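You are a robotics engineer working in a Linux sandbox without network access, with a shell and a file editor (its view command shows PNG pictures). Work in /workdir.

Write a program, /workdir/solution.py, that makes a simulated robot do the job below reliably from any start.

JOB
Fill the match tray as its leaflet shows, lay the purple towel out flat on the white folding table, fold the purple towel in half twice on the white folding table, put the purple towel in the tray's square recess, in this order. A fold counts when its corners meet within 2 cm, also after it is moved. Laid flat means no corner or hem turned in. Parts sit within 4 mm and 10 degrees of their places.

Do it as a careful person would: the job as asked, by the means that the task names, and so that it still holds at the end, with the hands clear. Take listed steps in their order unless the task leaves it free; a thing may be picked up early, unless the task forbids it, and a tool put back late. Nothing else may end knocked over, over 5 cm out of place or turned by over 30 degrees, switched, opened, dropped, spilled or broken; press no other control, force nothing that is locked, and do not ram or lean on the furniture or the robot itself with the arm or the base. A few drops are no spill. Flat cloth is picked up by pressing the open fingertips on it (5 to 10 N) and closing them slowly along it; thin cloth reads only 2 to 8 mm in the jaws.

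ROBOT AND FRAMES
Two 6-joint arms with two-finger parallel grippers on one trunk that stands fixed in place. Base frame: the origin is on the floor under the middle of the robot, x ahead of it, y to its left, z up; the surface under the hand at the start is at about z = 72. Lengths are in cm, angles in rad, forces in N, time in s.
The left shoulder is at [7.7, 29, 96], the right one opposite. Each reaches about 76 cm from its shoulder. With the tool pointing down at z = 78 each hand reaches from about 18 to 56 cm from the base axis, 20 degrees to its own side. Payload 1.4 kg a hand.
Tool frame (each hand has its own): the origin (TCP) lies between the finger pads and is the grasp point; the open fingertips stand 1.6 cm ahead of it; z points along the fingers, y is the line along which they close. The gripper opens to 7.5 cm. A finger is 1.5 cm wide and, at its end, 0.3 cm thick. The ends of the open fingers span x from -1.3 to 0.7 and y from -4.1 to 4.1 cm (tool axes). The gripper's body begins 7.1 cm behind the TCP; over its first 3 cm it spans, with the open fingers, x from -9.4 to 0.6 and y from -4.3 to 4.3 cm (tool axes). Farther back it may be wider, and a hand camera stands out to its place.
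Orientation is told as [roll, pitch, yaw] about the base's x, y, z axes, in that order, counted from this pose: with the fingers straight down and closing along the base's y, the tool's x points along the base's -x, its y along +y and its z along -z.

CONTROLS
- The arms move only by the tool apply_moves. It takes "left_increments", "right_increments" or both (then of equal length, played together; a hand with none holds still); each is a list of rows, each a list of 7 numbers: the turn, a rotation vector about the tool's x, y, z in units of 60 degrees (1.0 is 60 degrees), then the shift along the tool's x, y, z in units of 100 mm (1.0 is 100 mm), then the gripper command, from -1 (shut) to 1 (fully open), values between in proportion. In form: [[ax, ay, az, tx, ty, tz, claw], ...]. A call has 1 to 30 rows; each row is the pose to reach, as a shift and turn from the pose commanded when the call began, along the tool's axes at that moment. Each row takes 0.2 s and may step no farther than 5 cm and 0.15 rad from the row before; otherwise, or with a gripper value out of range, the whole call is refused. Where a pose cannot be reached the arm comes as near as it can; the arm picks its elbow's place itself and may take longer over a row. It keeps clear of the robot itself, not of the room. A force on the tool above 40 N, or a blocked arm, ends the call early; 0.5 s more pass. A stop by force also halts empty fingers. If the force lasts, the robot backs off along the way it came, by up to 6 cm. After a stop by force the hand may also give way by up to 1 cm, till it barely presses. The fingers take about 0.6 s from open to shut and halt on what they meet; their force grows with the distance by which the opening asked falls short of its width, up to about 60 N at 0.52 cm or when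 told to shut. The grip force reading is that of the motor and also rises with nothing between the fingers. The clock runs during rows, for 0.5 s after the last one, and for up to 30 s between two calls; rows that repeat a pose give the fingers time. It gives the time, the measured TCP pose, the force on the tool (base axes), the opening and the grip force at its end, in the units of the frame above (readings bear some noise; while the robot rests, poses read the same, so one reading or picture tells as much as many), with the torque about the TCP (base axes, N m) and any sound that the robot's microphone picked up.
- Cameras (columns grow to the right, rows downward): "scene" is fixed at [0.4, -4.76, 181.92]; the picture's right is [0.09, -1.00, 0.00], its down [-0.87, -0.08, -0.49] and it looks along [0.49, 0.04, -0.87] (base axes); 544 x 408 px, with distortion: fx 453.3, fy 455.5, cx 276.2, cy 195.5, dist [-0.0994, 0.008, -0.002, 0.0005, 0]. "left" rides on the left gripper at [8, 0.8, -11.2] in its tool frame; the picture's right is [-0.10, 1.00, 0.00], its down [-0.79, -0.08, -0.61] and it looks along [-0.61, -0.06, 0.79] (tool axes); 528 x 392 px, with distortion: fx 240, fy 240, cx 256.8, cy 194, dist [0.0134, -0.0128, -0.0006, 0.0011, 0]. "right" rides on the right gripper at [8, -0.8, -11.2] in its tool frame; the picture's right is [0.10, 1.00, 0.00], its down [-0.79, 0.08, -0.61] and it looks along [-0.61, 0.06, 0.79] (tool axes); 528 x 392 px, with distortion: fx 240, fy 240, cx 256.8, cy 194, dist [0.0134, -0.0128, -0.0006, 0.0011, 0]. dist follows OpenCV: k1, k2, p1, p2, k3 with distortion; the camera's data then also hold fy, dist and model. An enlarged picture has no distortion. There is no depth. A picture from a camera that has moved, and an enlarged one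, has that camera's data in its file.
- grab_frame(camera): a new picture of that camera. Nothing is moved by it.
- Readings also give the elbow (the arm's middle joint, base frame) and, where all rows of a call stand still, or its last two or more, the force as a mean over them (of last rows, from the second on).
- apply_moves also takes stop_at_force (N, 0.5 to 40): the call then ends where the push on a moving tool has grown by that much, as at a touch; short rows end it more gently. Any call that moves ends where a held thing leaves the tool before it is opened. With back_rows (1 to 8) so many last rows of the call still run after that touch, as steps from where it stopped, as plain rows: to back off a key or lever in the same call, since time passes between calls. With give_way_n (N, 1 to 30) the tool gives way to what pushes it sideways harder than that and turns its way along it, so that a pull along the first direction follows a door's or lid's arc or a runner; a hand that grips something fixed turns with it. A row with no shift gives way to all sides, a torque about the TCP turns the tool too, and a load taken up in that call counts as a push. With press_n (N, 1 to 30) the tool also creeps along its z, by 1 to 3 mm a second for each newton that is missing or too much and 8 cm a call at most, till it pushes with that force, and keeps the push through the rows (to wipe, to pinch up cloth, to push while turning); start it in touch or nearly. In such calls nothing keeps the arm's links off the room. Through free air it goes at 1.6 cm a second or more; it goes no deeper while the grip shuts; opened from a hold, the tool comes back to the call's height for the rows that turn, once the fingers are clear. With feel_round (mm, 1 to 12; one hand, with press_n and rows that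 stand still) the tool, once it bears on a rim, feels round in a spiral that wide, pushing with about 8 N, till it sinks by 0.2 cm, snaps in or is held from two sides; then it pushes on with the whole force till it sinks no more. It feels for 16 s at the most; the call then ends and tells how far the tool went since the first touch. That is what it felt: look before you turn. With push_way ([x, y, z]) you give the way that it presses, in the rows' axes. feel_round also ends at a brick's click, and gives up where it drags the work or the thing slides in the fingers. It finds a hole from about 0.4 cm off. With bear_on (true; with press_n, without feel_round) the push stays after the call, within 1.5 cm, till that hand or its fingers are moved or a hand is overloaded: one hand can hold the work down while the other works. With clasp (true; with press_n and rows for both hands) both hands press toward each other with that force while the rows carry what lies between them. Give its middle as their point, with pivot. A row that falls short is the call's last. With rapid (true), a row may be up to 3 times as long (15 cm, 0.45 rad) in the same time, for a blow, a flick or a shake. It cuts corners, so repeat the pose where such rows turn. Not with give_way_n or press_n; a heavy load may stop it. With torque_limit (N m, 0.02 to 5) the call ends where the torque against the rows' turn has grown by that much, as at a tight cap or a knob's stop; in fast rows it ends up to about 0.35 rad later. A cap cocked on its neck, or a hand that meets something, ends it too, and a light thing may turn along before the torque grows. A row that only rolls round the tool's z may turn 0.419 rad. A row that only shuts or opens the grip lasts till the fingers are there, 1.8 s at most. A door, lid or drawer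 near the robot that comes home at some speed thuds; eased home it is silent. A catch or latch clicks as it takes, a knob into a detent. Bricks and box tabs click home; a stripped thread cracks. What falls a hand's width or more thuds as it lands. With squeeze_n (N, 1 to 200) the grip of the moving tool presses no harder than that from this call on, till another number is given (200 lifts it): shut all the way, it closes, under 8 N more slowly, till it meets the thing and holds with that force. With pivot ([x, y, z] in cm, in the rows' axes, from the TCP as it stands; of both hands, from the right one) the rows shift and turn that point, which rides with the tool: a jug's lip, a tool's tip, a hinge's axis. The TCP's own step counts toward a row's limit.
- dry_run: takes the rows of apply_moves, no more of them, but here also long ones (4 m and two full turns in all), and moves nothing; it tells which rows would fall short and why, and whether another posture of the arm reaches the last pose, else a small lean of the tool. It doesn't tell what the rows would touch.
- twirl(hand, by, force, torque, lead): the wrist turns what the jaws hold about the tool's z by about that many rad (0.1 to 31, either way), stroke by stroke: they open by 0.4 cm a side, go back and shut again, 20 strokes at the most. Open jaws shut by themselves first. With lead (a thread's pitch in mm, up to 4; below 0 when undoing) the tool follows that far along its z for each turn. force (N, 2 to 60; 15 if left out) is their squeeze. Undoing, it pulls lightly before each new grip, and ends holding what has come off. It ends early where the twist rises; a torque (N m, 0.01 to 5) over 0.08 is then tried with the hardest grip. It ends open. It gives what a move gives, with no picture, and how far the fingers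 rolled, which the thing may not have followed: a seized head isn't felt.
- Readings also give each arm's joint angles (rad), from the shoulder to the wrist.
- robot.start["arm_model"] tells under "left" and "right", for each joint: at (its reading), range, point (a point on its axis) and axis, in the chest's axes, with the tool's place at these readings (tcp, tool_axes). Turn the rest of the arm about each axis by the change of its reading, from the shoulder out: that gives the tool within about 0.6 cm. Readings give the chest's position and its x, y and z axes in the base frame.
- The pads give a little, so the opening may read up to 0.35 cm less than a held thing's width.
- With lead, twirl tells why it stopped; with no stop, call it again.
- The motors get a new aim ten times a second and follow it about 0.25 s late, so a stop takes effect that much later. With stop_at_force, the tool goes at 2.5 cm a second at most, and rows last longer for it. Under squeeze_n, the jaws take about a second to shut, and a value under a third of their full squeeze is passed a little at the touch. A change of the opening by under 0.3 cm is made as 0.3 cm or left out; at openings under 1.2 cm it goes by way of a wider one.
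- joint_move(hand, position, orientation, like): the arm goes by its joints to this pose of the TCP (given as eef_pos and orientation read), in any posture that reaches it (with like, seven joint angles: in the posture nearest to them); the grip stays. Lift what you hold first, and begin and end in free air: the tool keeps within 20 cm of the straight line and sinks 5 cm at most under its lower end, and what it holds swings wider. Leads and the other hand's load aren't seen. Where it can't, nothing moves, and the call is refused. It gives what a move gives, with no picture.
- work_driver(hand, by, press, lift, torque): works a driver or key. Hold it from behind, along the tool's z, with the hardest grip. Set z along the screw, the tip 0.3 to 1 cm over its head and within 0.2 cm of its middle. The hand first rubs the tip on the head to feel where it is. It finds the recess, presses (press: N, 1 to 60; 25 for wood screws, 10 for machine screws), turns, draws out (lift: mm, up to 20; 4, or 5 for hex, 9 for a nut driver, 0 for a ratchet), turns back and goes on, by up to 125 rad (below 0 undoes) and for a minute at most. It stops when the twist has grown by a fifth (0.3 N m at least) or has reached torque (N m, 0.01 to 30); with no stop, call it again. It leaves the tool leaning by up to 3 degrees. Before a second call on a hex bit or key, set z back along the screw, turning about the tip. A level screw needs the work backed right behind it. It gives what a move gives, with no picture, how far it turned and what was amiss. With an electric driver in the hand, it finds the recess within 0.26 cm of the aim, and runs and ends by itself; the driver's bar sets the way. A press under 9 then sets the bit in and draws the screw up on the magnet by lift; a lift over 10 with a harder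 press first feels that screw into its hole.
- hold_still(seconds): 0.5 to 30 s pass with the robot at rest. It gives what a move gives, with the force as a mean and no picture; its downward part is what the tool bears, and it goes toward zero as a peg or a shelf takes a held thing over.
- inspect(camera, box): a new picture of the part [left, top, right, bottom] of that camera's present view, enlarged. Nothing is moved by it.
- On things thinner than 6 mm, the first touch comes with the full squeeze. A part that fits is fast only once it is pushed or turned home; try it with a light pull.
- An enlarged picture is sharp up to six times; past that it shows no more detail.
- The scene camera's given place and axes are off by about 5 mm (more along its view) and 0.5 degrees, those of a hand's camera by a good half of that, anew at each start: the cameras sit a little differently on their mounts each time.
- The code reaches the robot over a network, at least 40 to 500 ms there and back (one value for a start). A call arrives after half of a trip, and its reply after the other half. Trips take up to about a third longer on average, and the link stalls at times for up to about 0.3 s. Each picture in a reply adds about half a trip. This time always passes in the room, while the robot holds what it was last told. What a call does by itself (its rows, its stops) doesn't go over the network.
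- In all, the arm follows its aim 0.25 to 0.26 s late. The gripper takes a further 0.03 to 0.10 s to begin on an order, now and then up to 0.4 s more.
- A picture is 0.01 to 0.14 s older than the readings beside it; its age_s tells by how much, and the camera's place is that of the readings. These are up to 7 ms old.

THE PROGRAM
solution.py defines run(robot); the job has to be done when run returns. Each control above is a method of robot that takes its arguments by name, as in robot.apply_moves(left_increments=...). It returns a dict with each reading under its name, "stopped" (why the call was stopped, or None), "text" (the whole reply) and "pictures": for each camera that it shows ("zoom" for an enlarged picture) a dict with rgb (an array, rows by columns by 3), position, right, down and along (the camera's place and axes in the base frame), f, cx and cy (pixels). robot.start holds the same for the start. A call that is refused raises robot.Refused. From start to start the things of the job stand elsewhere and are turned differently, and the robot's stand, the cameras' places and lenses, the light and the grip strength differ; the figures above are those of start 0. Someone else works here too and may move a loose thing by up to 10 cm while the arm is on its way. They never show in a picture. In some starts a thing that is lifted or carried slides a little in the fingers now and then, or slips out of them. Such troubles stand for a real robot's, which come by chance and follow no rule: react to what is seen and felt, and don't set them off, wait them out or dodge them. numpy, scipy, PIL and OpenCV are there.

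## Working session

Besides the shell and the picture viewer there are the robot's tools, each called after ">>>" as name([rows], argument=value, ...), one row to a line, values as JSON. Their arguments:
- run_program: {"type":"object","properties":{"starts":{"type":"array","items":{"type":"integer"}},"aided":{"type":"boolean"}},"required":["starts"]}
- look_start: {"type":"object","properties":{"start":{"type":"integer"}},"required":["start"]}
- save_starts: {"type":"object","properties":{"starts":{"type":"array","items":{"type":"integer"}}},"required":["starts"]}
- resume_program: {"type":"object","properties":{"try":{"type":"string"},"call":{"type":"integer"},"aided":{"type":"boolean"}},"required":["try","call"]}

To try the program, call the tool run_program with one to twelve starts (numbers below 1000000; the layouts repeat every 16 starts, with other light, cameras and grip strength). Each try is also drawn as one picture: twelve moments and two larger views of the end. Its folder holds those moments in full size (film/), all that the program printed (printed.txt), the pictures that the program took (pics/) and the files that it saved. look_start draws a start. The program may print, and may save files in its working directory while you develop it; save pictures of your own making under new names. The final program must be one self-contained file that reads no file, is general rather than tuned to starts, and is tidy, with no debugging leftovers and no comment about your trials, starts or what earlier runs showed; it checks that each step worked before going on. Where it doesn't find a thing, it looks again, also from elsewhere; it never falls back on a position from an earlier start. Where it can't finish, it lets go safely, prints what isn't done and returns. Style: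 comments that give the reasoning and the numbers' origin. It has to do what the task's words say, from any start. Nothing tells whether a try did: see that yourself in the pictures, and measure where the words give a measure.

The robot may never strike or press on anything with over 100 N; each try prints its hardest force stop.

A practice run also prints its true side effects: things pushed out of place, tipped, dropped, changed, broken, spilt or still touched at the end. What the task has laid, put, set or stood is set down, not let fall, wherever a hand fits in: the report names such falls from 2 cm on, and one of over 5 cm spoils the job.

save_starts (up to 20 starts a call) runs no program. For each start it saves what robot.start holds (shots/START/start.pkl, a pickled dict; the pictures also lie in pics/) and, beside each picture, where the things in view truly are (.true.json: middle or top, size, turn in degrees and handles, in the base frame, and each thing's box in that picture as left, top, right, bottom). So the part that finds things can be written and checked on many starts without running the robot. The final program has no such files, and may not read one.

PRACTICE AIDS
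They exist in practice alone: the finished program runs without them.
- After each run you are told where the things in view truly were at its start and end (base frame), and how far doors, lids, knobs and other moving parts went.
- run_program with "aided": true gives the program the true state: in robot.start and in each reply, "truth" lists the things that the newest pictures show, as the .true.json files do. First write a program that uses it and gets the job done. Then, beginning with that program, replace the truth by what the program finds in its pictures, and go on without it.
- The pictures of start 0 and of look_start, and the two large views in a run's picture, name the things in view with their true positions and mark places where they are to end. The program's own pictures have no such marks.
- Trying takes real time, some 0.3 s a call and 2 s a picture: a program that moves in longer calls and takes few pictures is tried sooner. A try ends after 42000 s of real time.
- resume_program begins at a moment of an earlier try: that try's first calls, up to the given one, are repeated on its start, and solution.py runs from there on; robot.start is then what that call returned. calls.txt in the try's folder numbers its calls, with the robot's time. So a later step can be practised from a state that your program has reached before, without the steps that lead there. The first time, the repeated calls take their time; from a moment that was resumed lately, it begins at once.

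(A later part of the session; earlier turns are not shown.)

>>> run_program(starts=[144,147,148,149,150,152,154,156,157,158,159,160], aided=true)

```text
start 144: the program ran to its end; ended at 944 s after 486 calls; force stops 0; side effects: none; picture: runs/046_start144/film.png
truly, at the start (base frame, cm): red match ball middle [26.0, -6.0, 75.8], turned -90.0 degrees; yellow match ball middle [34.0, -6.0, 75.8], turned -90.0 degrees; white match ball middle [45.7, -13.1, 75.1], turned 39.0 degrees; blue match chalk middle [39.4, 4.0, 73.3], turned 36.0 degrees; green match chalk middle [32.9, 8.9, 73.3], turned 24.0 degrees; sand shot timer middle [45.0, 11.8, 74.5], turned -7.0 degrees; capped tip pick middle [35.3, -14.7, 74.1], turned 19.0 degrees; round tip shaper middle [51.2, 8.2, 73.5], turned -161.0 degrees; purple towel middle [57.7, -1.8, 74.1], its own corners [[52.9, -2.4, 72.4], [56.5, -10.9, 72.5], [62.8, -9.4, 72.3], [62.6, 9.3, 72.8]], 36% lying open; white folding table top [54.0, 30.0, 72.0], turned -90.0 degrees; tray's square recess top [33.0, -29.9, 72.4], turned -90.0 degrees; black ball rest middle [34.0, -6.0, 72.6], turned -90.0 degrees; wooden match tray middle [39.5, -29.9, 72.9], turned -90.0 degrees; match tray leaflet middle [78.1, -19.8, 85.3], turned -91.0 degrees
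truly, at the end (base frame, cm): red match ball middle [46.3, -29.9, 75.9], turned -151.0 degrees; yellow match ball middle [46.3, -36.9, 75.9], turned 165.0 degrees; white match ball middle [46.3, -22.9, 75.9], turned 24.0 degrees; blue match chalk middle [53.2, -21.3, 73.7], turned 90.0 degrees; green match chalk middle [53.3, -25.9, 73.7], turned -90.0 degrees; sand shot timer middle [53.2, -30.0, 74.9], turned -7.0 degrees; capped tip pick middle [53.3, -34.0, 74.5], turned -70.0 degrees; round tip shaper middle [53.2, -38.1, 73.9], turned -132.0 degrees; purple towel middle [46.1, 12.5, 72.3], its own corners [[38.7, 28.9, 72.8], [29.8, 4.9, 72.3], [53.8, -4.1, 72.3], [62.4, 19.5, 73.0]], 100% lying open; white folding table top [54.0, 30.0, 72.0], turned -90.0 degrees; tray's square recess top [33.0, -29.9, 72.4], turned -90.0 degrees; green t-shirt middle [36.9, 62.0, 75.5], its own corners (two of the hem, then the upper outer ends) [[28.8, 62.5, 72.2], [36.4, 64.3, 72.1], [38.5, 52.2, 72.1], [30.8, 69.3, 72.3]], the middle of its top edge [46.1, 56.7, 72.2], 17% lying open; wooden match tray middle [39.5, -29.9, 72.9], turned -90.0 degrees
Stopped, because dev cap. Not done: lay the towel flat, fold it in half, fold it in half again, put it in the recess.
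maxH 36.29 max3 36.29

start 147: the program ran to its end; ended at 362 s after 211 calls; force stops 0; side effects: none; picture: runs/046_start147/film.png
truly, at the start (base frame, cm): red match ball middle [21.0, 4.0, 75.8], turned -90.0 degrees; yellow match ball middle [29.0, 4.0, 75.8], turned -90.0 degrees; white match ball middle [26.0, 20.7, 75.1], turned 10.0 degrees; blue match chalk middle [17.5, -4.0, 73.3], turned -117.0 degrees; green match chalk middle [56.3, -2.7, 73.3], turned -47.0 degrees; sand shot timer middle [56.0, 22.7, 74.5], turned -58.0 degrees; capped tip pick middle [22.6, -2.6, 74.1], turned 118.0 degrees; round tip shaper middle [36.6, 11.9, 73.5], turned 70.0 degrees; purple towel middle [54.8, 10.0, 73.9], its own corners [[48.2, 9.1, 72.3], [53.5, 2.0, 72.4], [57.9, 1.8, 72.6], [60.2, 23.8, 72.8]], 39% lying open; white folding table top [49.0, 40.0, 72.0], turned -90.0 degrees; tray's square recess top [28.0, -19.9, 72.4], turned -90.0 degrees; wooden match tray middle [34.5, -19.9, 72.9], turned -90.0 degrees; black ball rest middle [29.0, 4.0, 72.6], turned -90.0 degrees; match tray leaflet middle [74.0, -10.8, 85.3], turned -92.0 degrees
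truly, at the end (base frame, cm): red match ball middle [41.3, -19.9, 75.9], turned -12.0 degrees; yellow match ball middle [41.3, -26.9, 75.9], turned 150.0 degrees; white match ball middle [41.3, -12.9, 75.9], turned -35.0 degrees; blue match chalk middle [48.3, -11.5, 73.7], turned -90.0 degrees; green match chalk middle [48.3, -15.7, 73.7], turned 0.0 degrees; sand shot timer middle [48.2, -20.2, 74.9], turned -60.0 degrees; capped tip pick middle [22.6, -2.6, 74.1], turned 118.0 degrees; round tip shaper middle [48.2, -28.1, 73.9], turned 25.0 degrees; purple towel middle [54.8, 10.0, 73.9], its own corners [[48.2, 9.1, 72.3], [53.5, 2.0, 72.3], [57.9, 1.8, 72.6], [60.2, 23.8, 72.8]], 39% lying open; white folding table top [49.0, 40.0, 72.0], turned -90.0 degrees; tray's square recess top [28.0, -19.9, 72.4], turned -90.0 degrees; green t-shirt middle [31.9, 72.0, 75.5], its own corners (two of the hem, then the upper outer ends) [[23.8, 72.5, 72.2], [31.4, 74.3, 72.1], [33.5, 62.2, 72.1], [25.8, 79.3, 72.3]], the middle of its top edge [41.1, 66.7, 72.2], 17% lying open
Stopped, because the pick is not in its place. Not done: fill the tray, lay the towel flat, fold it in half, fold it in half again, put it in the recess.
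maxH 22.81 max3 22.81

start 148: the program ran to its end; ended at 954 s after 460 calls; force stops 0; side effects: mt towel is still touched; picture: runs/046_start148/film.png
truly, at the start (base frame, cm): red match ball middle [26.0, -6.0, 75.8], turned -90.0 degrees; yellow match ball middle [34.0, -6.0, 75.8], turned -90.0 degrees; white match ball middle [44.7, -11.8, 75.1], turned -9.0 degrees; blue match chalk middle [25.7, 9.4, 73.3], turned -170.0 degrees; green match chalk middle [26.9, 4.0, 73.3], turned 47.0 degrees; sand shot timer middle [36.0, 4.0, 74.5], turned 8.0 degrees; capped tip pick middle [25.6, -13.5, 74.1], turned -20.0 degrees; round tip shaper middle [34.4, -12.9, 73.5], turned -36.0 degrees; purple towel middle [58.7, -4.6, 73.8], its own corners [[51.8, -5.5, 72.4], [57.3, -12.7, 72.4], [62.6, -12.3, 72.3], [63.9, 9.1, 72.7]], 41% lying open; white folding table top [54.0, 30.0, 72.0], turned -90.0 degrees; tray's square recess top [33.0, -29.9, 72.4], turned -90.0 degrees; black ball rest middle [34.0, -6.0, 72.6], turned -90.0 degrees; wooden match tray middle [39.5, -29.9, 72.9], turned -90.0 degrees
truly, at the end (base frame, cm): red match ball middle [46.3, -29.9, 75.9], turned -150.0 degrees; yellow match ball middle [46.3, -36.9, 75.9], turned 165.0 degrees; white match ball middle [46.3, -22.9, 75.9], turned -24.0 degrees; blue match chalk middle [53.2, -21.3, 73.7], turned 90.0 degrees; green match chalk middle [53.2, -25.9, 73.7], turned 90.0 degrees; sand shot timer middle [53.4, -30.1, 74.9], turned -82.0 degrees; capped tip pick middle [53.2, -34.1, 74.5], turned -155.0 degrees; round tip shaper middle [53.2, -38.3, 73.9], turned 25.0 degrees; purple towel middle [39.2, 14.6, 76.2], its own corners [[33.2,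 19.2, 74.0], [33.4, 20.2, 73.1], [33.6, 19.3, 72.7], [33.0, 18.5, 72.3]], 20% lying open; white folding table top [54.0, 30.0, 72.0], turned -90.0 degrees; tray's square recess top [33.0, -29.9, 72.4], turned -90.0 degrees; black ball rest middle [34.0, -6.0, 72.6], turned -90.0 degrees; green t-shirt middle [36.9, 62.0, 75.5], its own corners (two of the hem, then the upper outer ends) [[28.8, 62.5, 72.2], [36.4, 64.3, 72.1], [38.5, 52.2, 72.1], [30.8, 69.3, 72.3]], the middle of its top edge [46.1, 56.7, 72.2], 17% lying open; wooden match tray middle [39.5, -29.9, 72.9], turned -90.0 degrees
2 corners of the towel lie within 0.8 cm.
2 corners of the towel lie within 2.3 cm.
2 corners of the towel lie within 0.3 cm.
2 corners of the towel lie within 2.4 cm.
2 corners of the towel lie within 1.1 cm.
2 corners of the towel lie within 1.1 cm.
4 corners of the towel lie within 0.6 cm.
error Capped()
maxH 1.75 max3 1.92

start 149: the program ran to its end; ended at 722 s after 404 calls; force stops 0; side effects: none; picture: runs/046_start149/film.png
truly, at the start (base frame, cm): red match ball middle [21.0, -11.0, 75.8], turned -90.0 degrees; yellow match ball middle [28.7, -18.0, 75.1], turned 3.0 degrees; white match ball middle [43.7, -10.0, 75.1], turned -14.0 degrees; blue match chalk middle [18.2, 7.3, 73.3], turned -127.0 degrees; green match chalk middle [24.4, -0.5, 73.3], turned 61.0 degrees; sand shot timer middle [35.4, -17.7, 74.5], turned -98.0 degrees; capped tip pick middle [30.8, 1.4, 74.1], turned 61.0 degrees; round tip shaper middle [42.4, -18.8, 73.5], turned -80.0 degrees; purple towel middle [53.7, -7.1, 73.9], its own corners [[48.2, -7.6, 72.4], [53.3, -16.6, 72.5], [58.4, -14.7, 72.3], [57.6, 4.3, 72.8]], 36% lying open; white folding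 table top [49.0, 25.0, 72.0], turned -90.0 degrees; tray's square recess top [28.0, -34.9, 72.4], turned -90.0 degrees; black ball rest middle [29.0, -11.0, 72.6], turned -90.0 degrees; wooden match tray middle [34.5, -34.9, 72.9], turned -90.0 degrees
truly, at the end (base frame, cm): red match ball middle [41.3, -34.9, 75.9], turned -178.0 degrees; yellow match ball middle [41.3, -41.9, 75.9], turned -102.0 degrees; white match ball middle [41.3, -27.9, 75.9], turned -33.0 degrees; blue match chalk middle [48.3, -26.3, 73.7], turned -90.0 degrees; green match chalk middle [48.3, -30.9, 73.7], turned -89.0 degrees; sand shot timer middle [48.2, -35.2, 74.9], turned -174.0 degrees; capped tip pick middle [48.2, -39.1, 74.5], turned -45.0 degrees; round tip shaper middle [48.2, -43.3, 73.9], turned -155.0 degrees; purple towel middle [28.5, -32.4, 73.7], its own corners [[21.9, -27.7, 74.8], [22.4, -26.1, 73.5], [21.8, -26.8, 73.2], [21.5, -27.6, 72.7]], 27% lying open; white folding table top [49.0, 25.0, 72.0], turned -90.0 degrees; tray's square recess top [28.0, -34.9, 72.4], turned -90.0 degrees; green t-shirt middle [31.9, 57.0, 75.5], its own corners (two of the hem, then the upper outer ends) [[23.8, 57.5, 72.2], [31.4, 59.3, 72.1], [33.5, 47.2, 72.1], [25.8, 64.3, 72.3]], the middle of its top edge [41.1, 51.7, 72.2], 17% lying open; wooden match tray middle [34.5, -34.9, 72.9], turned -90.0 degrees; folded green t-shirt middle [32.3, 86.5, 75.1], turned -89.0 degrees; folded green t-shirt middle [33.2, 85.8, 73.0], turned -91.0 degrees
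2 corners of the towel lie within 0.3 cm.
2 corners of the towel lie within 0.9 cm.
4 corners of the towel lie within 1.3 cm.
4 corners of the towel lie within 1.9 cm.
The job is done.
maxH 1.75 max3 2.14

start 150: the program ran to its end; ended at 683 s after 425 calls; force stops 0; side effects: none; picture: runs/046_start150/film.png
truly, at the start (base frame, cm): red match ball middle [27.9, 10.9, 75.1], turned -159.0 degrees; yellow match ball middle [34.0, -6.0, 75.8], turned -90.0 degrees; white match ball middle [42.0, -6.0, 75.8], turned -90.0 degrees; blue match chalk middle [25.2, -12.6, 73.3], turned 175.0 degrees; green match chalk middle [47.4, -14.2, 73.3], turned 49.0 degrees; sand shot timer middle [37.2, 1.3, 74.5], turned -72.0 degrees; capped tip pick middle [42.0, -13.1, 74.1], turned -145.0 degrees; round tip shaper middle [35.7, 10.6, 73.5], turned -54.0 degrees; purple towel middle [59.9, -3.0, 73.9], its own corners [[53.3, -4.0, 72.3], [58.6, -11.1, 72.3], [62.7, -11.3, 72.7], [65.3, 10.8, 72.8]], 39% lying open; white folding table top [54.0, 30.0, 72.0], turned -90.0 degrees; tray's square recess top [33.0, -29.9, 72.4], turned -90.0 degrees; black ball rest middle [34.0, -6.0, 72.6], turned -90.0 degrees; wooden match tray middle [39.5, -29.9, 72.9], turned -90.0 degrees; match tray leaflet middle [79.3, -15.1, 85.3], turned -88.0 degrees
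truly, at the end (base frame, cm): red match ball middle [46.3, -29.9, 75.9], turned 96.0 degrees; yellow match ball middle [46.3, -36.9, 75.9], turned 164.0 degrees; white match ball middle [46.3, -22.9, 75.9], turned -105.0 degrees; blue match chalk middle [53.2, -21.4, 73.7], turned 90.0 degrees; green match chalk middle [53.3, -25.9, 73.7], turned 90.0 degrees; sand shot timer middle [53.3, -30.2, 74.9], turned -162.0 degrees; capped tip pick middle [53.2, -34.0, 74.5], turned 125.0 degrees; round tip shaper middle [53.3, -38.2, 73.9], turned -173.0 degrees; purple towel middle [32.2, -29.1, 73.8], its own corners [[25.4, -23.8, 74.2], [26.0, -22.8, 73.0], [26.6, -24.8, 73.3], [25.8, -23.5, 72.7]], 26% lying open; white folding table top [54.0, 30.0, 72.0], turned -90.0 degrees; tray's square recess top [33.0, -29.9, 72.4], turned -90.0 degrees; green t-shirt middle [36.9, 62.0, 75.5], its own corners (two of the hem, then the upper outer ends) [[28.8, 62.5, 72.2], [36.4, 64.3, 72.1], [38.5, 52.2, 72.1], [30.8, 69.3, 72.3]], the middle of its top edge [46.1, 56.7, 72.2], 17% lying open; wooden match tray middle [39.5, -29.9, 72.9], turned -90.0 degrees
2 corners of the towel lie within 1.7 cm.
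2 corners of the towel lie within 1.3 cm.
4 corners of the towel lie within 0.7 cm.
4 corners of the towel lie within 1.4 cm.
The job is done.
maxH 2.09 max3 2.11

start 152: the program ran to its end; ended at 741 s after 387 calls; force stops 0; side effects: none; picture: runs/046_start152/film.png
truly, at the start (base frame, cm): red match ball middle [21.0, -11.0, 75.8], turned -90.0 degrees; yellow match ball middle [35.6, -18.1, 75.1], turned 35.0 degrees; white match ball middle [46.0, 11.0, 75.1], turned 67.0 degrees; blue match chalk middle [52.7, -17.9, 73.3], turned -174.0 degrees; green match chalk middle [25.4, 9.2, 73.3], turned 116.0 degrees; sand shot timer middle [45.8, -19.7, 74.5], turned -12.0 degrees; capped tip pick middle [25.2, -18.6, 74.1], turned -94.0 degrees; round tip shaper middle [36.6, 6.8, 73.5], turned -158.0 degrees; purple towel middle [52.7, -6.8, 74.1], its own corners [[47.9, -7.4, 72.4], [51.5, -15.9, 72.5], [57.8, -14.4, 72.3], [57.6, 4.3, 72.8]], 36% lying open; white folding table top [49.0, 25.0, 72.0], turned -90.0 degrees; tray's square recess top [28.0, -34.9, 72.4], turned -90.0 degrees; black ball rest middle [29.0, -11.0, 72.6], turned -90.0 degrees; wooden match tray middle [34.5, -34.9, 72.9], turned -90.0 degrees; match tray leaflet middle [73.5, -17.5, 85.3], turned -92.0 degrees
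truly, at the end (base frame, cm): red match ball middle [41.3, -34.9, 75.9], turned 172.0 degrees; yellow match ball middle [41.3, -41.9, 75.9], turned -40.0 degrees; white match ball middle [41.3, -27.9, 75.9], turned 24.0 degrees; blue match chalk middle [48.3, -26.3, 73.7], turned 180.0 degrees; green match chalk middle [48.3, -30.7, 73.7], turned 89.0 degrees; sand shot timer middle [48.4, -35.1, 74.9], turned -72.0 degrees; capped tip pick middle [48.3, -39.0, 74.5], turned 147.0 degrees; round tip shaper middle [48.2, -43.3, 73.9], turned 109.0 degrees; purple towel middle [28.5, -34.3, 73.7], its own corners [[22.2, -29.2, 74.5], [22.3, -27.8, 73.6], [22.1, -28.4, 73.1], [22.0, -29.1, 72.7]], 26% lying open; white folding table top [49.0, 25.0, 72.0], turned -90.0 degrees; tray's square recess top [28.0, -34.9, 72.4], turned -90.0 degrees; green t-shirt middle [31.9, 57.0, 75.5], its own corners (two of the hem, then the upper outer ends) [[23.8, 57.5, 72.2], [31.4, 59.3, 72.1], [33.5, 47.2, 72.1], [25.8, 64.3, 72.3]], the middle of its top edge [41.1, 51.7, 72.2], 17% lying open; wooden match tray middle [34.5, -34.9, 72.9], turned -90.0 degrees; folded green t-shirt middle [32.3, 86.5, 75.1], turned -89.0 degrees; folded green t-shirt middle [33.2, 85.8, 73.0], turned -91.0 degrees
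2 corners of the towel lie within 0.4 cm.
2 corners of the towel lie within 1.7 cm.
4 corners of the towel lie within 1.2 cm.
4 corners of the towel lie within 1.5 cm.
The job is done.
maxH 1.40 max3 1.81

start 154: the program ran to its end; ended at 593 s after 341 calls; force stops 0; side effects: none; picture: runs/046_start154/film.png
truly, at the start (base frame, cm): red match ball middle [24.1, -6.3, 75.8], turned -92.0 degrees; yellow match ball middle [41.2, 13.2, 75.1], turned -19.0 degrees; white match ball middle [37.2, 3.1, 75.1], turned -73.0 degrees; blue match chalk middle [23.8, -16.4, 73.3], turned -79.0 degrees; green match chalk middle [33.2, -16.3, 73.3], turned -79.0 degrees; sand shot timer middle [49.9, -14.5, 74.5], turned -73.0 degrees; capped tip pick middle [28.6, -14.6, 74.1], turned 87.0 degrees; round tip shaper middle [48.2, -7.0, 73.5], turned -84.0 degrees; purple towel middle [58.7, 3.3, 73.8], its own corners [[52.2, 2.7, 72.4], [57.7, -4.5, 72.4], [62.7, -4.2, 72.3], [64.5, 16.2, 72.7]], 39% lying open; white folding table top [54.0, 30.0, 72.0], turned -90.0 degrees; tray's square recess top [33.0, -29.9, 72.4], turned -90.0 degrees; black ball rest middle [32.1, -6.6, 72.6], turned -92.0 degrees; wooden match tray middle [39.5, -29.9, 72.9], turned -90.0 degrees
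truly, at the end (base frame, cm): red match ball middle [46.3, -29.9, 75.9], turned 132.0 degrees; yellow match ball middle [46.3, -36.9, 75.9], turned -125.0 degrees; white match ball middle [46.3, -22.9, 75.9], turned -104.0 degrees; blue match chalk middle [53.2, -21.3, 73.7], turned 179.0 degrees; green match chalk middle [53.2, -25.9, 73.7], turned 90.0 degrees; sand shot timer middle [53.4, -30.0, 74.9], turned -44.0 degrees; capped tip pick middle [53.2, -33.9, 74.5], turned 133.0 degrees; round tip shaper middle [53.2, -38.1, 73.9], turned 170.0 degrees; purple towel middle [31.7, -27.8, 73.7], its own corners [[25.8, -21.5, 74.6], [26.4, -20.2, 74.1], [26.7, -21.1, 73.1], [25.6, -22.6, 72.8]], 27% lying open; tray's square recess top [33.0, -29.9, 72.4], turned -90.0 degrees; wooden match tray middle [39.5, -29.9, 72.9], turned -90.0 degrees
2 corners of the towel lie within 1.0 cm.
2 corners of the towel lie within 0.6 cm.
4 corners of the towel lie within 0.8 cm.
4 corners of the towel lie within 1.7 cm.
The job is done.
maxH 2.53 max3 2.84

start 156: the program ran to its end; ended at 101 s after 62 calls; force stops 0; side effects: none; picture: runs/046_start156/film.png
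truly, at the start (base frame, cm): red match ball middle [19.7, -15.6, 75.8], turned -89.0 degrees; yellow match ball middle [36.2, -4.8, 75.1], turned -25.0 degrees; white match ball middle [44.0, -18.5, 75.1], turned -142.0 degrees; blue match chalk middle [45.8, -25.3, 73.3], turned 113.0 degrees; green match chalk middle [26.3, -23.4, 73.3], turned -165.0 degrees; sand shot timer middle [31.3, -22.9, 74.5], turned 16.0 degrees; capped tip pick middle [24.4, 0.0, 74.1], turned -43.0 degrees; round tip shaper middle [54.4, -26.1, 73.5], turned -79.0 degrees; purple towel middle [53.2, -11.8, 74.0], its own corners [[47.9, -12.4, 72.4], [52.5, -21.3, 72.5], [57.7, -19.5, 72.3], [57.6, -0.7, 72.8]], 36% lying open; white folding table top [49.0, 20.0, 72.0], turned -90.0 degrees; tray's square recess top [28.0, -39.9, 72.4], turned -90.0 degrees; wooden match tray middle [34.5, -39.9, 72.9], turned -90.0 degrees; black ball rest middle [27.7, -15.5, 72.6], turned -89.0 degrees; match tray leaflet middle [74.1, -30.6, 85.3], turned -89.0 degrees
truly, at the end (base frame, cm): red match ball middle [41.3, -39.9, 75.9], turned -177.0 degrees; yellow match ball middle [36.2, -4.8, 75.1], turned -25.0 degrees; white match ball middle [41.3, -32.9, 75.9], turned -111.0 degrees; blue match chalk middle [45.8, -25.3, 73.3], turned 113.0 degrees; green match chalk middle [26.3, -23.4, 73.3], turned -165.0 degrees; sand shot timer middle [31.3, -22.9, 74.5], turned 16.0 degrees; capped tip pick middle [24.4, 0.0, 74.1], turned -43.0 degrees; round tip shaper middle [54.4, -26.1, 73.5], turned -79.0 degrees; purple towel middle [53.2, -11.8, 74.0], its own corners [[47.9, -12.4, 72.4], [52.5, -21.3, 72.5], [57.7, -19.5, 72.3], [57.6, -0.7, 72.8]], 36% lying open; white folding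 table top [49.0, 20.0, 72.0], turned -90.0 degrees; tray's square recess top [28.0, -39.9, 72.4], turned -90.0 degrees; green t-shirt middle [31.9, 52.0, 75.5], its own corners (two of the hem, then the upper outer ends) [[23.8, 52.5, 72.2], [31.4, 54.3, 72.1], [33.5, 42.2, 72.1], [25.8, 59.3, 72.3]], the middle of its top edge [41.1, 46.7, 72.2], 17% lying open; wooden match tray middle [34.5, -39.9, 72.9], turned -90.0 degrees
Stopped, because the yellow ball is not in its place. Not done: fill the tray, lay the towel flat, fold it in half, fold it in half again, put it in the recess.
maxH 21.22 max3 21.22

start 157: the program ran to its end; ended at 597 s after 336 calls; force stops 0; side effects: none; picture: runs/046_start157/film.png
truly, at the start (base frame, cm): red match ball middle [35.2, 13.6, 75.1], turned 89.0 degrees; yellow match ball middle [34.0, -6.0, 75.8], turned -90.0 degrees; white match ball middle [42.0, -6.0, 75.8], turned -90.0 degrees; blue match chalk middle [24.1, -16.3, 73.3], turned -98.0 degrees; green match chalk middle [28.8, -14.9, 73.3], turned -20.0 degrees; sand shot timer middle [47.2, 2.6, 74.5], turned -118.0 degrees; capped tip pick middle [37.6, -14.4, 74.1], turned -85.0 degrees; round tip shaper middle [49.8, -9.6, 73.5], turned -164.0 degrees; purple towel middle [58.6, -3.7, 74.0], its own corners [[52.6, -4.9, 72.4], [57.6, -12.9, 72.3], [60.5, -12.0, 72.7], [64.7, 9.1, 72.5]], 39% lying open; white folding table top [54.0, 30.0, 72.0], turned -90.0 degrees; tray's square recess top [33.0, -29.9, 72.4], turned -90.0 degrees; black ball rest middle [34.0, -6.0, 72.6], turned -90.0 degrees; wooden match tray middle [39.5, -29.9, 72.9], turned -90.0 degrees
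truly, at the end (base frame, cm): red match ball middle [46.3, -29.9, 75.9], turned -34.0 degrees; yellow match ball middle [46.3, -36.9, 75.9], turned 165.0 degrees; white match ball middle [46.3, -22.9, 75.9], turned -104.0 degrees; blue match chalk middle [53.2, -21.3, 73.7], turned -180.0 degrees; green match chalk middle [53.2, -25.9, 73.7], turned 0.0 degrees; sand shot timer middle [53.3, -30.1, 74.9], turned 136.0 degrees; capped tip pick middle [53.2, -34.0, 74.5], turned 170.0 degrees; round tip shaper middle [53.2, -38.2, 73.9], turned -103.0 degrees; purple towel middle [32.3, -29.9, 73.8], its own corners [[26.3, -24.9, 74.5], [26.2, -23.6, 73.3], [25.2, -24.8, 73.2], [25.3, -25.5, 72.7]], 26% lying open; white folding table top [54.0, 30.0, 72.0], turned -90.0 degrees; tray's square recess top [33.0, -29.9, 72.4], turned -90.0 degrees; green t-shirt middle [36.9, 62.0, 75.5], its own corners (two of the hem, then the upper outer ends) [[28.8, 62.5, 72.2], [36.4, 64.3, 72.1], [38.5, 52.2, 72.1], [30.8, 69.3, 72.3]], the middle of its top edge [46.1, 56.7, 72.2], 17% lying open; wooden match tray middle [39.5, -29.9, 72.9], turned -90.0 degrees
2 corners of the towel lie within 0.2 cm.
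2 corners of the towel lie within 1.2 cm.
4 corners of the towel lie within 1.6 cm.
4 corners of the towel lie within 1.7 cm.
The job is done.
maxH 2.10 max3 2.19

start 158: the program ran to its end; ended at 874 s after 486 calls; force stops 0; side effects: none; picture: runs/046_start158/film.png
truly, at the start (base frame, cm): red match ball middle [25.8, -6.2, 75.8], turned -91.0 degrees; yellow match ball middle [31.8, 10.3, 75.1], turned 172.0 degrees; white match ball middle [41.8, -6.6, 75.8], turned -91.0 degrees; blue match chalk middle [36.6, 1.8, 73.3], turned 53.0 degrees; green match chalk middle [28.7, -13.5, 73.3], turned -35.0 degrees; sand shot timer middle [51.8, -15.1, 74.5], turned 147.0 degrees; capped tip pick middle [41.8, 6.4, 74.1], turned -138.0 degrees; round tip shaper middle [22.9, -15.4, 73.5], turned -80.0 degrees; purple towel middle [59.9, -3.4, 73.9], its own corners [[53.7, -4.0, 72.3], [58.5, -11.6, 72.3], [62.0, -11.4, 72.9], [65.7, 10.0, 72.8]], 39% lying open; white folding table top [54.0, 30.0, 72.0], turned -90.0 degrees; tray's square recess top [33.0, -29.9, 72.4], turned -90.0 degrees; black ball rest middle [33.8, -6.4, 72.6], turned -91.0 degrees; wooden match tray middle [39.5, -29.9, 72.9], turned -90.0 degrees
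truly, at the end (base frame, cm): red match ball middle [46.3, -29.9, 75.9], turned 151.0 degrees; yellow match ball middle [46.3, -36.9, 75.9], turned 46.0 degrees; white match ball middle [46.3, -22.9, 75.9], turned -106.0 degrees; blue match chalk middle [53.2, -21.3, 73.7], turned -1.0 degrees; green match chalk middle [53.2, -25.9, 73.7], turned 0.0 degrees; sand shot timer middle [53.4, -30.1, 74.9], turned 90.0 degrees; capped tip pick middle [53.3, -33.9, 74.5], turned 118.0 degrees; round tip shaper middle [53.2, -38.2, 73.9], turned 114.0 degrees; purple towel middle [32.1, -29.1, 73.7], its own corners [[26.2, -22.2, 74.0], [26.9, -21.6, 72.9], [28.3, -22.1, 72.9], [25.8, -23.9, 72.7]], 27% lying open; white folding table top [54.0, 30.0, 72.0], turned -90.0 degrees; tray's square recess top [33.0, -29.9, 72.4], turned -90.0 degrees; green t-shirt middle [36.9, 62.0, 75.5], its own corners (two of the hem, then the upper outer ends) [[28.8, 62.5, 72.2], [36.4, 64.3, 72.1], [38.5, 52.2, 72.1], [30.8, 69.3, 72.3]], the middle of its top edge [46.1, 56.7, 72.2], 17% lying open; wooden match tray middle [39.5, -29.9, 72.9], turned -90.0 degrees
2 corners of the towel lie within 1.6 cm.
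2 corners of the towel lie within 1.2 cm.
2 corners of the towel lie within 0.9 cm.
2 corners of the towel lie within 1.5 cm.
4 corners of the towel lie within 1.2 cm.
4 corners of the towel lie within 1.2 cm.
The job is done.
maxH 3.08 max3 3.09

start 159: the program ran to its end; ended at 938 s after 561 calls; force stops 0; side effects: none; picture: runs/046_start159/film.png
truly, at the start (base frame, cm): red match ball middle [28.2, -12.6, 75.8], turned -92.0 degrees; yellow match ball middle [36.1, -12.9, 75.8], turned -92.0 degrees; white match ball middle [44.1, -13.1, 75.8], turned -92.0 degrees; blue match chalk middle [35.9, -20.1, 73.3], turned 113.0 degrees; green match chalk middle [51.2, 3.0, 73.3], turned -68.0 degrees; sand shot timer middle [59.7, -17.0, 74.5], turned -166.0 degrees; capped tip pick middle [38.8, 10.9, 74.1], turned 68.0 degrees; round tip shaper middle [37.3, -1.6, 73.5], turned -13.0 degrees; purple towel middle [57.7, -6.8, 74.1], its own corners [[52.9, -7.4, 72.4], [56.5, -15.9, 72.5], [62.8, -14.4, 72.3], [62.6, 4.3, 72.8]], 36% lying open; white folding table top [54.0, 25.0, 72.0], turned -90.0 degrees; tray's square recess top [33.0, -34.9, 72.4], turned -90.0 degrees; black ball rest middle [36.1, -12.9, 72.6], turned -92.0 degrees; wooden match tray middle [39.5, -34.9, 72.9], turned -90.0 degrees
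truly, at the end (base frame, cm): red match ball middle [46.3, -34.9, 75.9], turned 163.0 degrees; yellow match ball middle [46.3, -41.9, 75.9], turned 179.0 degrees; white match ball middle [46.3, -27.9, 75.9], turned -121.0 degrees; blue match chalk middle [53.2, -26.3, 73.7], turned 90.0 degrees; green match chalk middle [53.2, -30.7, 73.7], turned 0.0 degrees; sand shot timer middle [53.2, -35.2, 74.9], turned 134.0 degrees; capped tip pick middle [53.3, -38.9, 74.5], turned -48.0 degrees; round tip shaper middle [53.3, -43.2, 73.9], turned -178.0 degrees; purple towel middle [37.1, 11.1, 72.7], its own corners [[32.3, -2.3, 72.9], [31.7, -1.8, 73.5], [30.0, 23.6, 73.1], [30.1, 23.2, 72.5]], 51% lying open; white folding table top [54.0, 25.0, 72.0], turned -90.0 degrees; tray's square recess top [33.0, -34.9, 72.4], turned -90.0 degrees; black ball rest middle [36.1, -12.9, 72.6], turned -92.0 degrees; green t-shirt middle [36.9, 57.0, 75.5], its own corners (two of the hem, then the upper outer ends) [[28.8, 57.5, 72.2], [36.4, 59.3, 72.1], [38.5, 47.2, 72.1], [30.8, 64.3, 72.3]], the middle of its top edge [46.1, 51.7, 72.2], 17% lying open; wooden match tray middle [39.5, -34.9, 72.9], turned -90.0 degrees
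2 corners of the towel lie within 1.5 cm.
2 corners of the towel lie within 1.8 cm.
2 corners of the towel lie within 1.9 cm.
2 corners of the towel lie within 1.5 cm.
2 corners of the towel lie within 1.2 cm.
2 corners of the towel lie within 1.5 cm.
2 corners of the towel lie within 0.6 cm.
2 corners of the towel lie within 1.8 cm.
error Capped()
maxH 26.00 max3 26.00

start 160: the program ran to its end; ended at 910 s after 533 calls; force stops 0; side effects: none; picture: runs/046_start160/film.png
truly, at the start (base frame, cm): red match ball middle [26.0, -6.0, 75.8], turned -90.0 degrees; yellow match ball middle [34.0, -6.0, 75.8], turned -90.0 degrees; white match ball middle [45.7, -13.1, 75.1], turned 39.0 degrees; blue match chalk middle [39.4, 4.0, 73.3], turned 36.0 degrees; green match chalk middle [32.9, 8.9, 73.3], turned 24.0 degrees; sand shot timer middle [45.0, 11.8, 74.5], turned -7.0 degrees; capped tip pick middle [35.3, -14.7, 74.1], turned 19.0 degrees; round tip shaper middle [51.2, 8.2, 73.5], turned -161.0 degrees; purple towel middle [57.7, -1.8, 74.1], its own corners [[52.9, -2.4, 72.4], [56.5, -10.9, 72.5], [62.8, -9.4, 72.3], [62.6, 9.3, 72.8]], 36% lying open; white folding table top [54.0, 30.0, 72.0], turned -90.0 degrees; tray's square recess top [33.0, -29.9, 72.4], turned -90.0 degrees; black ball rest middle [34.0, -6.0, 72.6], turned -90.0 degrees; wooden match tray middle [39.5, -29.9, 72.9], turned -90.0 degrees
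truly, at the end (base frame, cm): red match ball middle [46.3, -29.9, 75.9], turned 82.0 degrees; yellow match ball middle [46.3, -36.9, 75.9], turned 161.0 degrees; white match ball middle [46.3, -22.9, 75.9], turned 35.0 degrees; blue match chalk middle [53.2, -21.3, 73.7], turned 0.0 degrees; green match chalk middle [53.4, -25.7, 73.7], turned 90.0 degrees; sand shot timer middle [53.2, -30.2, 74.9], turned -97.0 degrees; capped tip pick middle [53.2, -34.0, 74.5], turned -71.0 degrees; round tip shaper middle [53.4, -38.1, 73.9], turned -117.0 degrees; purple towel middle [36.9, 22.9, 73.3], its own corners [[32.3, 29.2, 74.4], [31.7, 30.2, 73.1], [31.1, 29.4, 72.8], [31.3, 29.0, 72.3]], 27% lying open; white folding table top [54.0, 30.0, 72.0], turned -90.0 degrees; tray's square recess top [33.0, -29.9, 72.4], turned -90.0 degrees; green t-shirt middle [36.9, 62.0, 75.5], its own corners (two of the hem, then the upper outer ends) [[28.8, 62.5, 72.2], [36.4, 64.3, 72.1], [38.5, 52.2, 72.1], [30.8, 69.3, 72.3]], the middle of its top edge [46.1, 56.7, 72.2], 17% lying open; wooden match tray middle [39.5, -29.9, 72.9], turned -90.0 degrees
2 corners of the towel lie within 0.5 cm.
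2 corners of the towel lie within 2.9 cm.
2 corners of the towel lie within 0.4 cm.
2 corners of the towel lie within 1.5 cm.
Stopped, because dev cap. Not done: lay the towel flat, fold it in half, fold it in half again, put it in the recess.
maxH 1.26 max3 2.33
```

```bash
cd /workdir && cp clean_v1.py /tmp/keep_v1.py; python3 tmp/f3.py | grep 046; python3 tmp/st.py 46; for s in 144 148 149 150 152 154 157 158 159 160; do echo "== $s $(grep VARIANT runs/046_start$s/dev.txt)"; grep "corner_spread" runs/046_start$s/dev.txt | cut -c1-8,20-140; done
```

```text
046_start148 yaw  -4 R [-0.4  1.1] L [ 0.5  0.6] corr [-0.1  0.1] [ 0.0 -0.4] | D-A [ 0.4  0.6] C-D [-0.2  0.7] B-A [ 0.6  0.6] Amoved [-0.2 -0.0]
046_start149 yaw   1 R [ 0.2  0.9] L [ 0.2 -0.0] corr [ 0.1  0.1] [-0.1 -0.1] | D-A [ 0.5 -0.6] C-D [ 0.1  1.2] B-A [ 0.3  0.1] Amoved [-0.1  0.1]
046_start150 yaw -11 R [-0.2  1.4] L [ 0.6 -1.9] corr [ 0.0  0.1] [ 0.0 -0.6] | D-A [-0.3 -0.9] C-D [ 0.1  0.6] B-A [ 0.6 -1.7] Amoved [ 0.1  0.3]
046_start152 yaw   0 R [-0.6  1.4] L [-0.2  0.0] corr [ 0.1  0.0] [-0.1 -0.0] | D-A [ 0.3 -0.5] C-D [-0.3  1.3] B-A [-0.1  0.0] Amoved [-0.3  0.2]
046_start154 yaw -19 R [-0.1  0.8] L [ 0.8  0.4] corr [ 0.1  0.1] [-0.0 -0.4] | D-A [ 0.4  0.4] C-D [-0.2  0.9] B-A [ 0.6  0.4] Amoved [-0.1 -0.3]
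046_start157 yaw -10 R [-0.7  0.8] L [-0.0  0.1] corr [-0.0  0.1] [-0.0 -0.3] | D-A [ 1.3  0.0] C-D [-0.4  0.8] B-A [-0.0  0.1] Amoved [-0.1  0.2]
046_start158 yaw  -8 R [-0.5  1.5] L [ 2.0  0.4] corr [ 0.1  0.1] [-0.1 -0.4] | D-A [ 0.7  0.9] C-D [-0.4 -0.1] B-A [ 2.0  0.8] Amoved [-0.2 -0.4]
046_start160 yaw  -3 R [-0.8  1.0] L [-0.2  0.3] corr [-0.1  0.1] [-0.0 -0.3] | D-A [ 1.0  0.3] C-D [-0.7  1.0] B-A [-0.2  0.4] Amoved [-0.1 -0.0]
046_start149 pre D [ 0.5 -0.6] C [ 0.6  0.6] B [ 0.3  0.1] 1.2 | change D [-0.1  0.5] C [ 0.3  0.9] B [-0.0  0.7] 1.7 z [ 2.8  1.5  1.2  0.7] (6, -4) (8, -4) end [-
046_start150 pre D [-0.3 -0.9] C [-0.2 -0.2] B [ 0.6 -1.7] 1.8 | change D [-0.1  0.6] C [ 0.4  0.9] B [ 0.2  0.4] 2.1 z [ 2.2  1.0  1.3  0.7] (-8, 0) (0, 0) end [-1
046_start152 pre D [ 0.3 -0.5] C [ 0.1  0.8] B [-0.1  0.0] 1.3 | change D [-0.1  0.4] C [ 0.3  0.5] B [ 0.2  0.7] 1.4 z [ 2.5  1.6  1.1  0.7] (6, -4) (9, -4) end [-
046_start154 pre D [ 0.4  0.4] C [ 0.2  1.2] B [ 0.6  0.4] 1.2 | change D [-0.2  0.7] C [ 0.6  1.2] B [ 0.5  1.1] 2.5 z [ 2.6  2.1  1.1  0.8] (-14, 0) (0, 0) end [-
046_start157 pre D [ 1.3  0.0] C [ 0.9  0.9] B [-0.0  0.1] 1.3 | change D [-0.3  0.6] C [ 0.0  1.0] B [-0.1  0.6] 2.1 z [ 2.5  1.3  1.2  0.7] (-12, 0) (0, 0) end [-
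046_start158 pre D [ 0.7  0.9] C [ 0.3  0.9] B [ 2.0  0.8] 2.2 | change D [-0.3  0.8] C [ 0.8  1.5] B [ 0.5  1.0] 3.1 z [ 2.0  0.9  0.9  0.7] (1, 0) (0, 0) end [-13
[-0.1  0.6  0.3  1.0  0.2  0.7] [ 0.1  0.1  0.3  0.3  0.2  0.2]
== 144 [ 274.0 1115 p50] VARIANT 0.0 2.0
== 148 [ 349.4 1413 p50] VARIANT 0.0 3.2
[ 642.3   corner_spread 2 0.799 true 0.5 step [0.15 0.56] [0.3 0.4]
[ 646.2   corner_spread 2 2.253 true 1.985 step [-1.71  1.23] [-1.5  1.3]
[ 756.8   corner_spread 2 0.294 true 0.854 step [0.06 0.24] [0.3 0.8]
[ 760.3   corner_spread 2 2.367 true 2.062 step [-1.53  1.46] [-1.3  1.6]
[ 866.9    corner_spread 2 1.089 true 0.849 step [0.52 0.76] [0.6 0.6]
[ 870.6    corner_spread 2 1.103 true 1.14 step [-0.44  1.01] [-0.3  1.1]
[ 926.3    corner_spread 4 0.622 true 1.334 step [ 0.11 -0.61] [0.5 0.6]
== 149 [ 343.5 1362 p56] VARIANT 0.8 3.2
[ 611.6   corner_spread 2 0.332 true 0.2 step [0.14 0.3 ] [0.2 0. ]
[ 621.4   corner_spread 2 0.937 true 0.922 step [-0.08  0.93] [0.2 0.9]
[ 670.1   corner_spread 4 1.293 true 1.204 step [-0.33 -1.25] [ 0.5 -0.6]
[ 715.1    corner_spread 4 1.949 true 1.749 step [-0.51 -1.66] [ 0.4 -0.1]
== 150 [ 400.8 1655 p67] VARIANT 0.0 2.0
[ 593.3   corner_spread 2 1.732 true 2.01 step [-0.58 -1.63] [ 0.2 -2. ]
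[ 596.2   corner_spread 2 1.291 true 1.404 step [-0.1   1.29] [0.1 1.4]
[ 635.1    corner_spread 4 0.691 true 1.825 step [-0.35 -0.6 ] [-0.4 -0.8]
[ 675.9    corner_spread 4 1.415 true 2.088 step [-0.58 -0.96] [-0.4 -0.3]
== 152 [ 320.7 1276 p52] VARIANT 0.8 2.0
[ 619.4   corner_spread 2 0.404 true 0.2 step [-0.22 -0.07] [-0.2  0. ]
[ 632.4   corner_spread 2 1.745 true 1.487 step [-0.72  1.22] [-0.5  1.4]
[ 686.4   corner_spread 4 1.244 true 1.334 step [ 0.18 -1.23] [ 0.4 -0.5]
[ 733.9    corner_spread 4 1.467 true 1.404 step [-0.27 -1.44] [ 0.2 -0.1]
== 154 [ 296.7 1178 p51] VARIANT 0.0 3.2
[ 496.4   corner_spread 2 0.98 true 0.906 step [0.85 0.25] [0.9 0.1]
[ 499.3   corner_spread 2 0.629 true 0.825 step [-0.02  0.63] [0.2 0.8]
[ 542.1   corner_spread 4 0.837 true 1.253 step [-0.14 -0.82] [0.5 0.2]
[ 585.5   corner_spread 4 1.748 true 2.53 step [-0.74 -1.24] [0.2 1.1]
== 157 [ 312.6 1163 p51] VARIANT 0.0 2.0
[ 496.4   corner_spread 2 0.244 true 0.1 step [0.08 0.23] [0.  0.1]
[ 500.0   corner_spread 2 1.248 true 1.03 step [-0.49  0.79] [-0.5  0.9]
[ 544.2   corner_spread 4 1.625 true 1.334 step [ 1.3  -0.07] [ 1.3 -0.2]
[ 589.3   corner_spread 4 1.735 true 2.102 step [ 0.14 -1.34] [1.  0.6]
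== 158 [ 329.8 1341 p55] VARIANT 0.8 2.0
[ 617.3   corner_spread 2 1.629 true 1.628 step [1.54 0.53] [1.6 0.3]
[ 620.5   corner_spread 2 1.208 true 0.894 step [-0.62  0.66] [-0.4  0.8]
[ 780.6    corner_spread 2 0.85 true 2.002 step [0.85 0.07] [2.  0.1]
[ 783.6    corner_spread 2 1.547 true 1.628 step [-0.47  1.48] [-0.3  1.6]
[ 824.3    corner_spread 4 1.199 true 2.159 step [0.64 0.95] [0.8 0.8]
[ 867.1    corner_spread 4 1.154 true 3.081 step [-0.69 -0.55] [0.4 1.7]
== 159 [ 277.8 1154 p51] VARIANT 0.0 3.2
[ 541.3   corner_spread 2 1.485 true 1.0 step [0.71 1.3 ] [0.8 0.6]
[ 550.8   corner_spread 2 1.791 true 1.523 step [-0.64  1.31] [-0.6  1.4]
[ 644.4   corner_spread 2 1.898 true 1.204 step [0.84 1.7 ] [0.8 0.9]
[ 654.0   corner_spread 2 1.495 true 1.204 step [-0.87  0.8 ] [-0.8  0.9]
[ 749.8    corner_spread 2 1.242 true 0.671 step [0.39 1.18] [0.3 0.6]
[ 759.6    corner_spread 2 1.488 true 1.131 step [-0.94  0.73] [-0.8  0.8]
[ 851.2    corner_spread 2 0.617 true 0.4 step [0.11 0.61] [-0.4  0. ]
[ 860.8    corner_spread 2 1.841 true 1.487 step [-1.21  0.12] [-1.4  0.5]
== 160 [ 429.5 1728 p78] VARIANT 0.8 3.2
[ 723.9    corner_spread 2 0.54 true 0.447 step [0.49 0.23] [ 0.4 -0.2]
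[ 727.0    corner_spread 2 2.914 true 2.751 step [-1.14  2.51] [-0.9  2.6]
[ 848.6    corner_spread 2 0.356 true 0.361 step [0.14 0.33] [-0.2  0.3]
[ 851.3    corner_spread 2 1.479 true 1.221 step [-0.87  0.94] [-0.7  1. ]
```

```bash
cd /workdir && cat tmp/sm.py | head -40; python3 tmp/sm.py 46 144 148 159 160 158 | cut -c1-220
```

```text
import re,glob,sys
for d in sorted(glob.glob('/workdir/runs/%03d_start*'%int(sys.argv[1]))):
    if len(sys.argv)>2 and d.split('start')[1] not in sys.argv[2:]: continue
    out=[]
    for line in open(d+'/dev.txt'):
        t=re.match(r'\[\s*(\d+)\.\d+\s+\d+ p(\d+)\] +(\w+) (.*)',line)
        if not t: continue
        T,n,k,rest=t.groups()
        if k=='find_site': out.append('site@%s'%T)
        elif k=='spread': out.append('s' if 'RAISED' not in rest else 's!')
        elif k=='fold': out.append('F(p%s)'%n if 'True' in rest else 'F!' if 'RAISED' in rest else 'F-')
        elif k=='corner_spread':
            a=rest.split();out.append('[%s:%s/%s]'%(a[0],a[1][:4],a[3][:4]))
        elif k=='scoop': out.append('scoop'+('!' if 'RAISED' in rest else ''))
        elif k=='stowed': out.append('STOWED '+rest[:5]+'@'+T)
        elif k in('STOPPED','stand_up'): out.append('<%s %s>'%(k,rest[:60]))
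    print(d.split('start')[1],' '.join(out))
144 site@296 s s s s! site@586 s F- s s s F- s
148 site@376 s s! s F(p78) [2:0.79/0.5] [2:2.25/1.98] F(p94) [2:0.29/0.85] [2:2.36/2.06] F(p110) [2:1.08/0.84] [2:1.10/1.14] F(p119) [4:0.62/1.33] scoop
158 site@349 s s s F(p84) [2:1.62/1.62] [2:1.20/0.89] s F(p106) [2:0.85/2.00] [2:1.54/1.62] F(p115) [4:1.19/2.15] scoop [4:1.15/3.08]
159 site@296 s s s F(p79) [2:1.48/1.0] [2:1.79/1.52] F(p95) [2:1.89/1.20] [2:1.49/1.20] F(p111) [2:1.24/0.67] [2:1.48/1.13] F(p127) [2:0.61/0.4] [2:1.84/1.48] F!
160 site@451 s s s F(p107) [2:0.54/0.44] [2:2.91/2.75] F! F(p125) [2:0.35/0.36] [2:1.47/1.22] F(p134) s!
```

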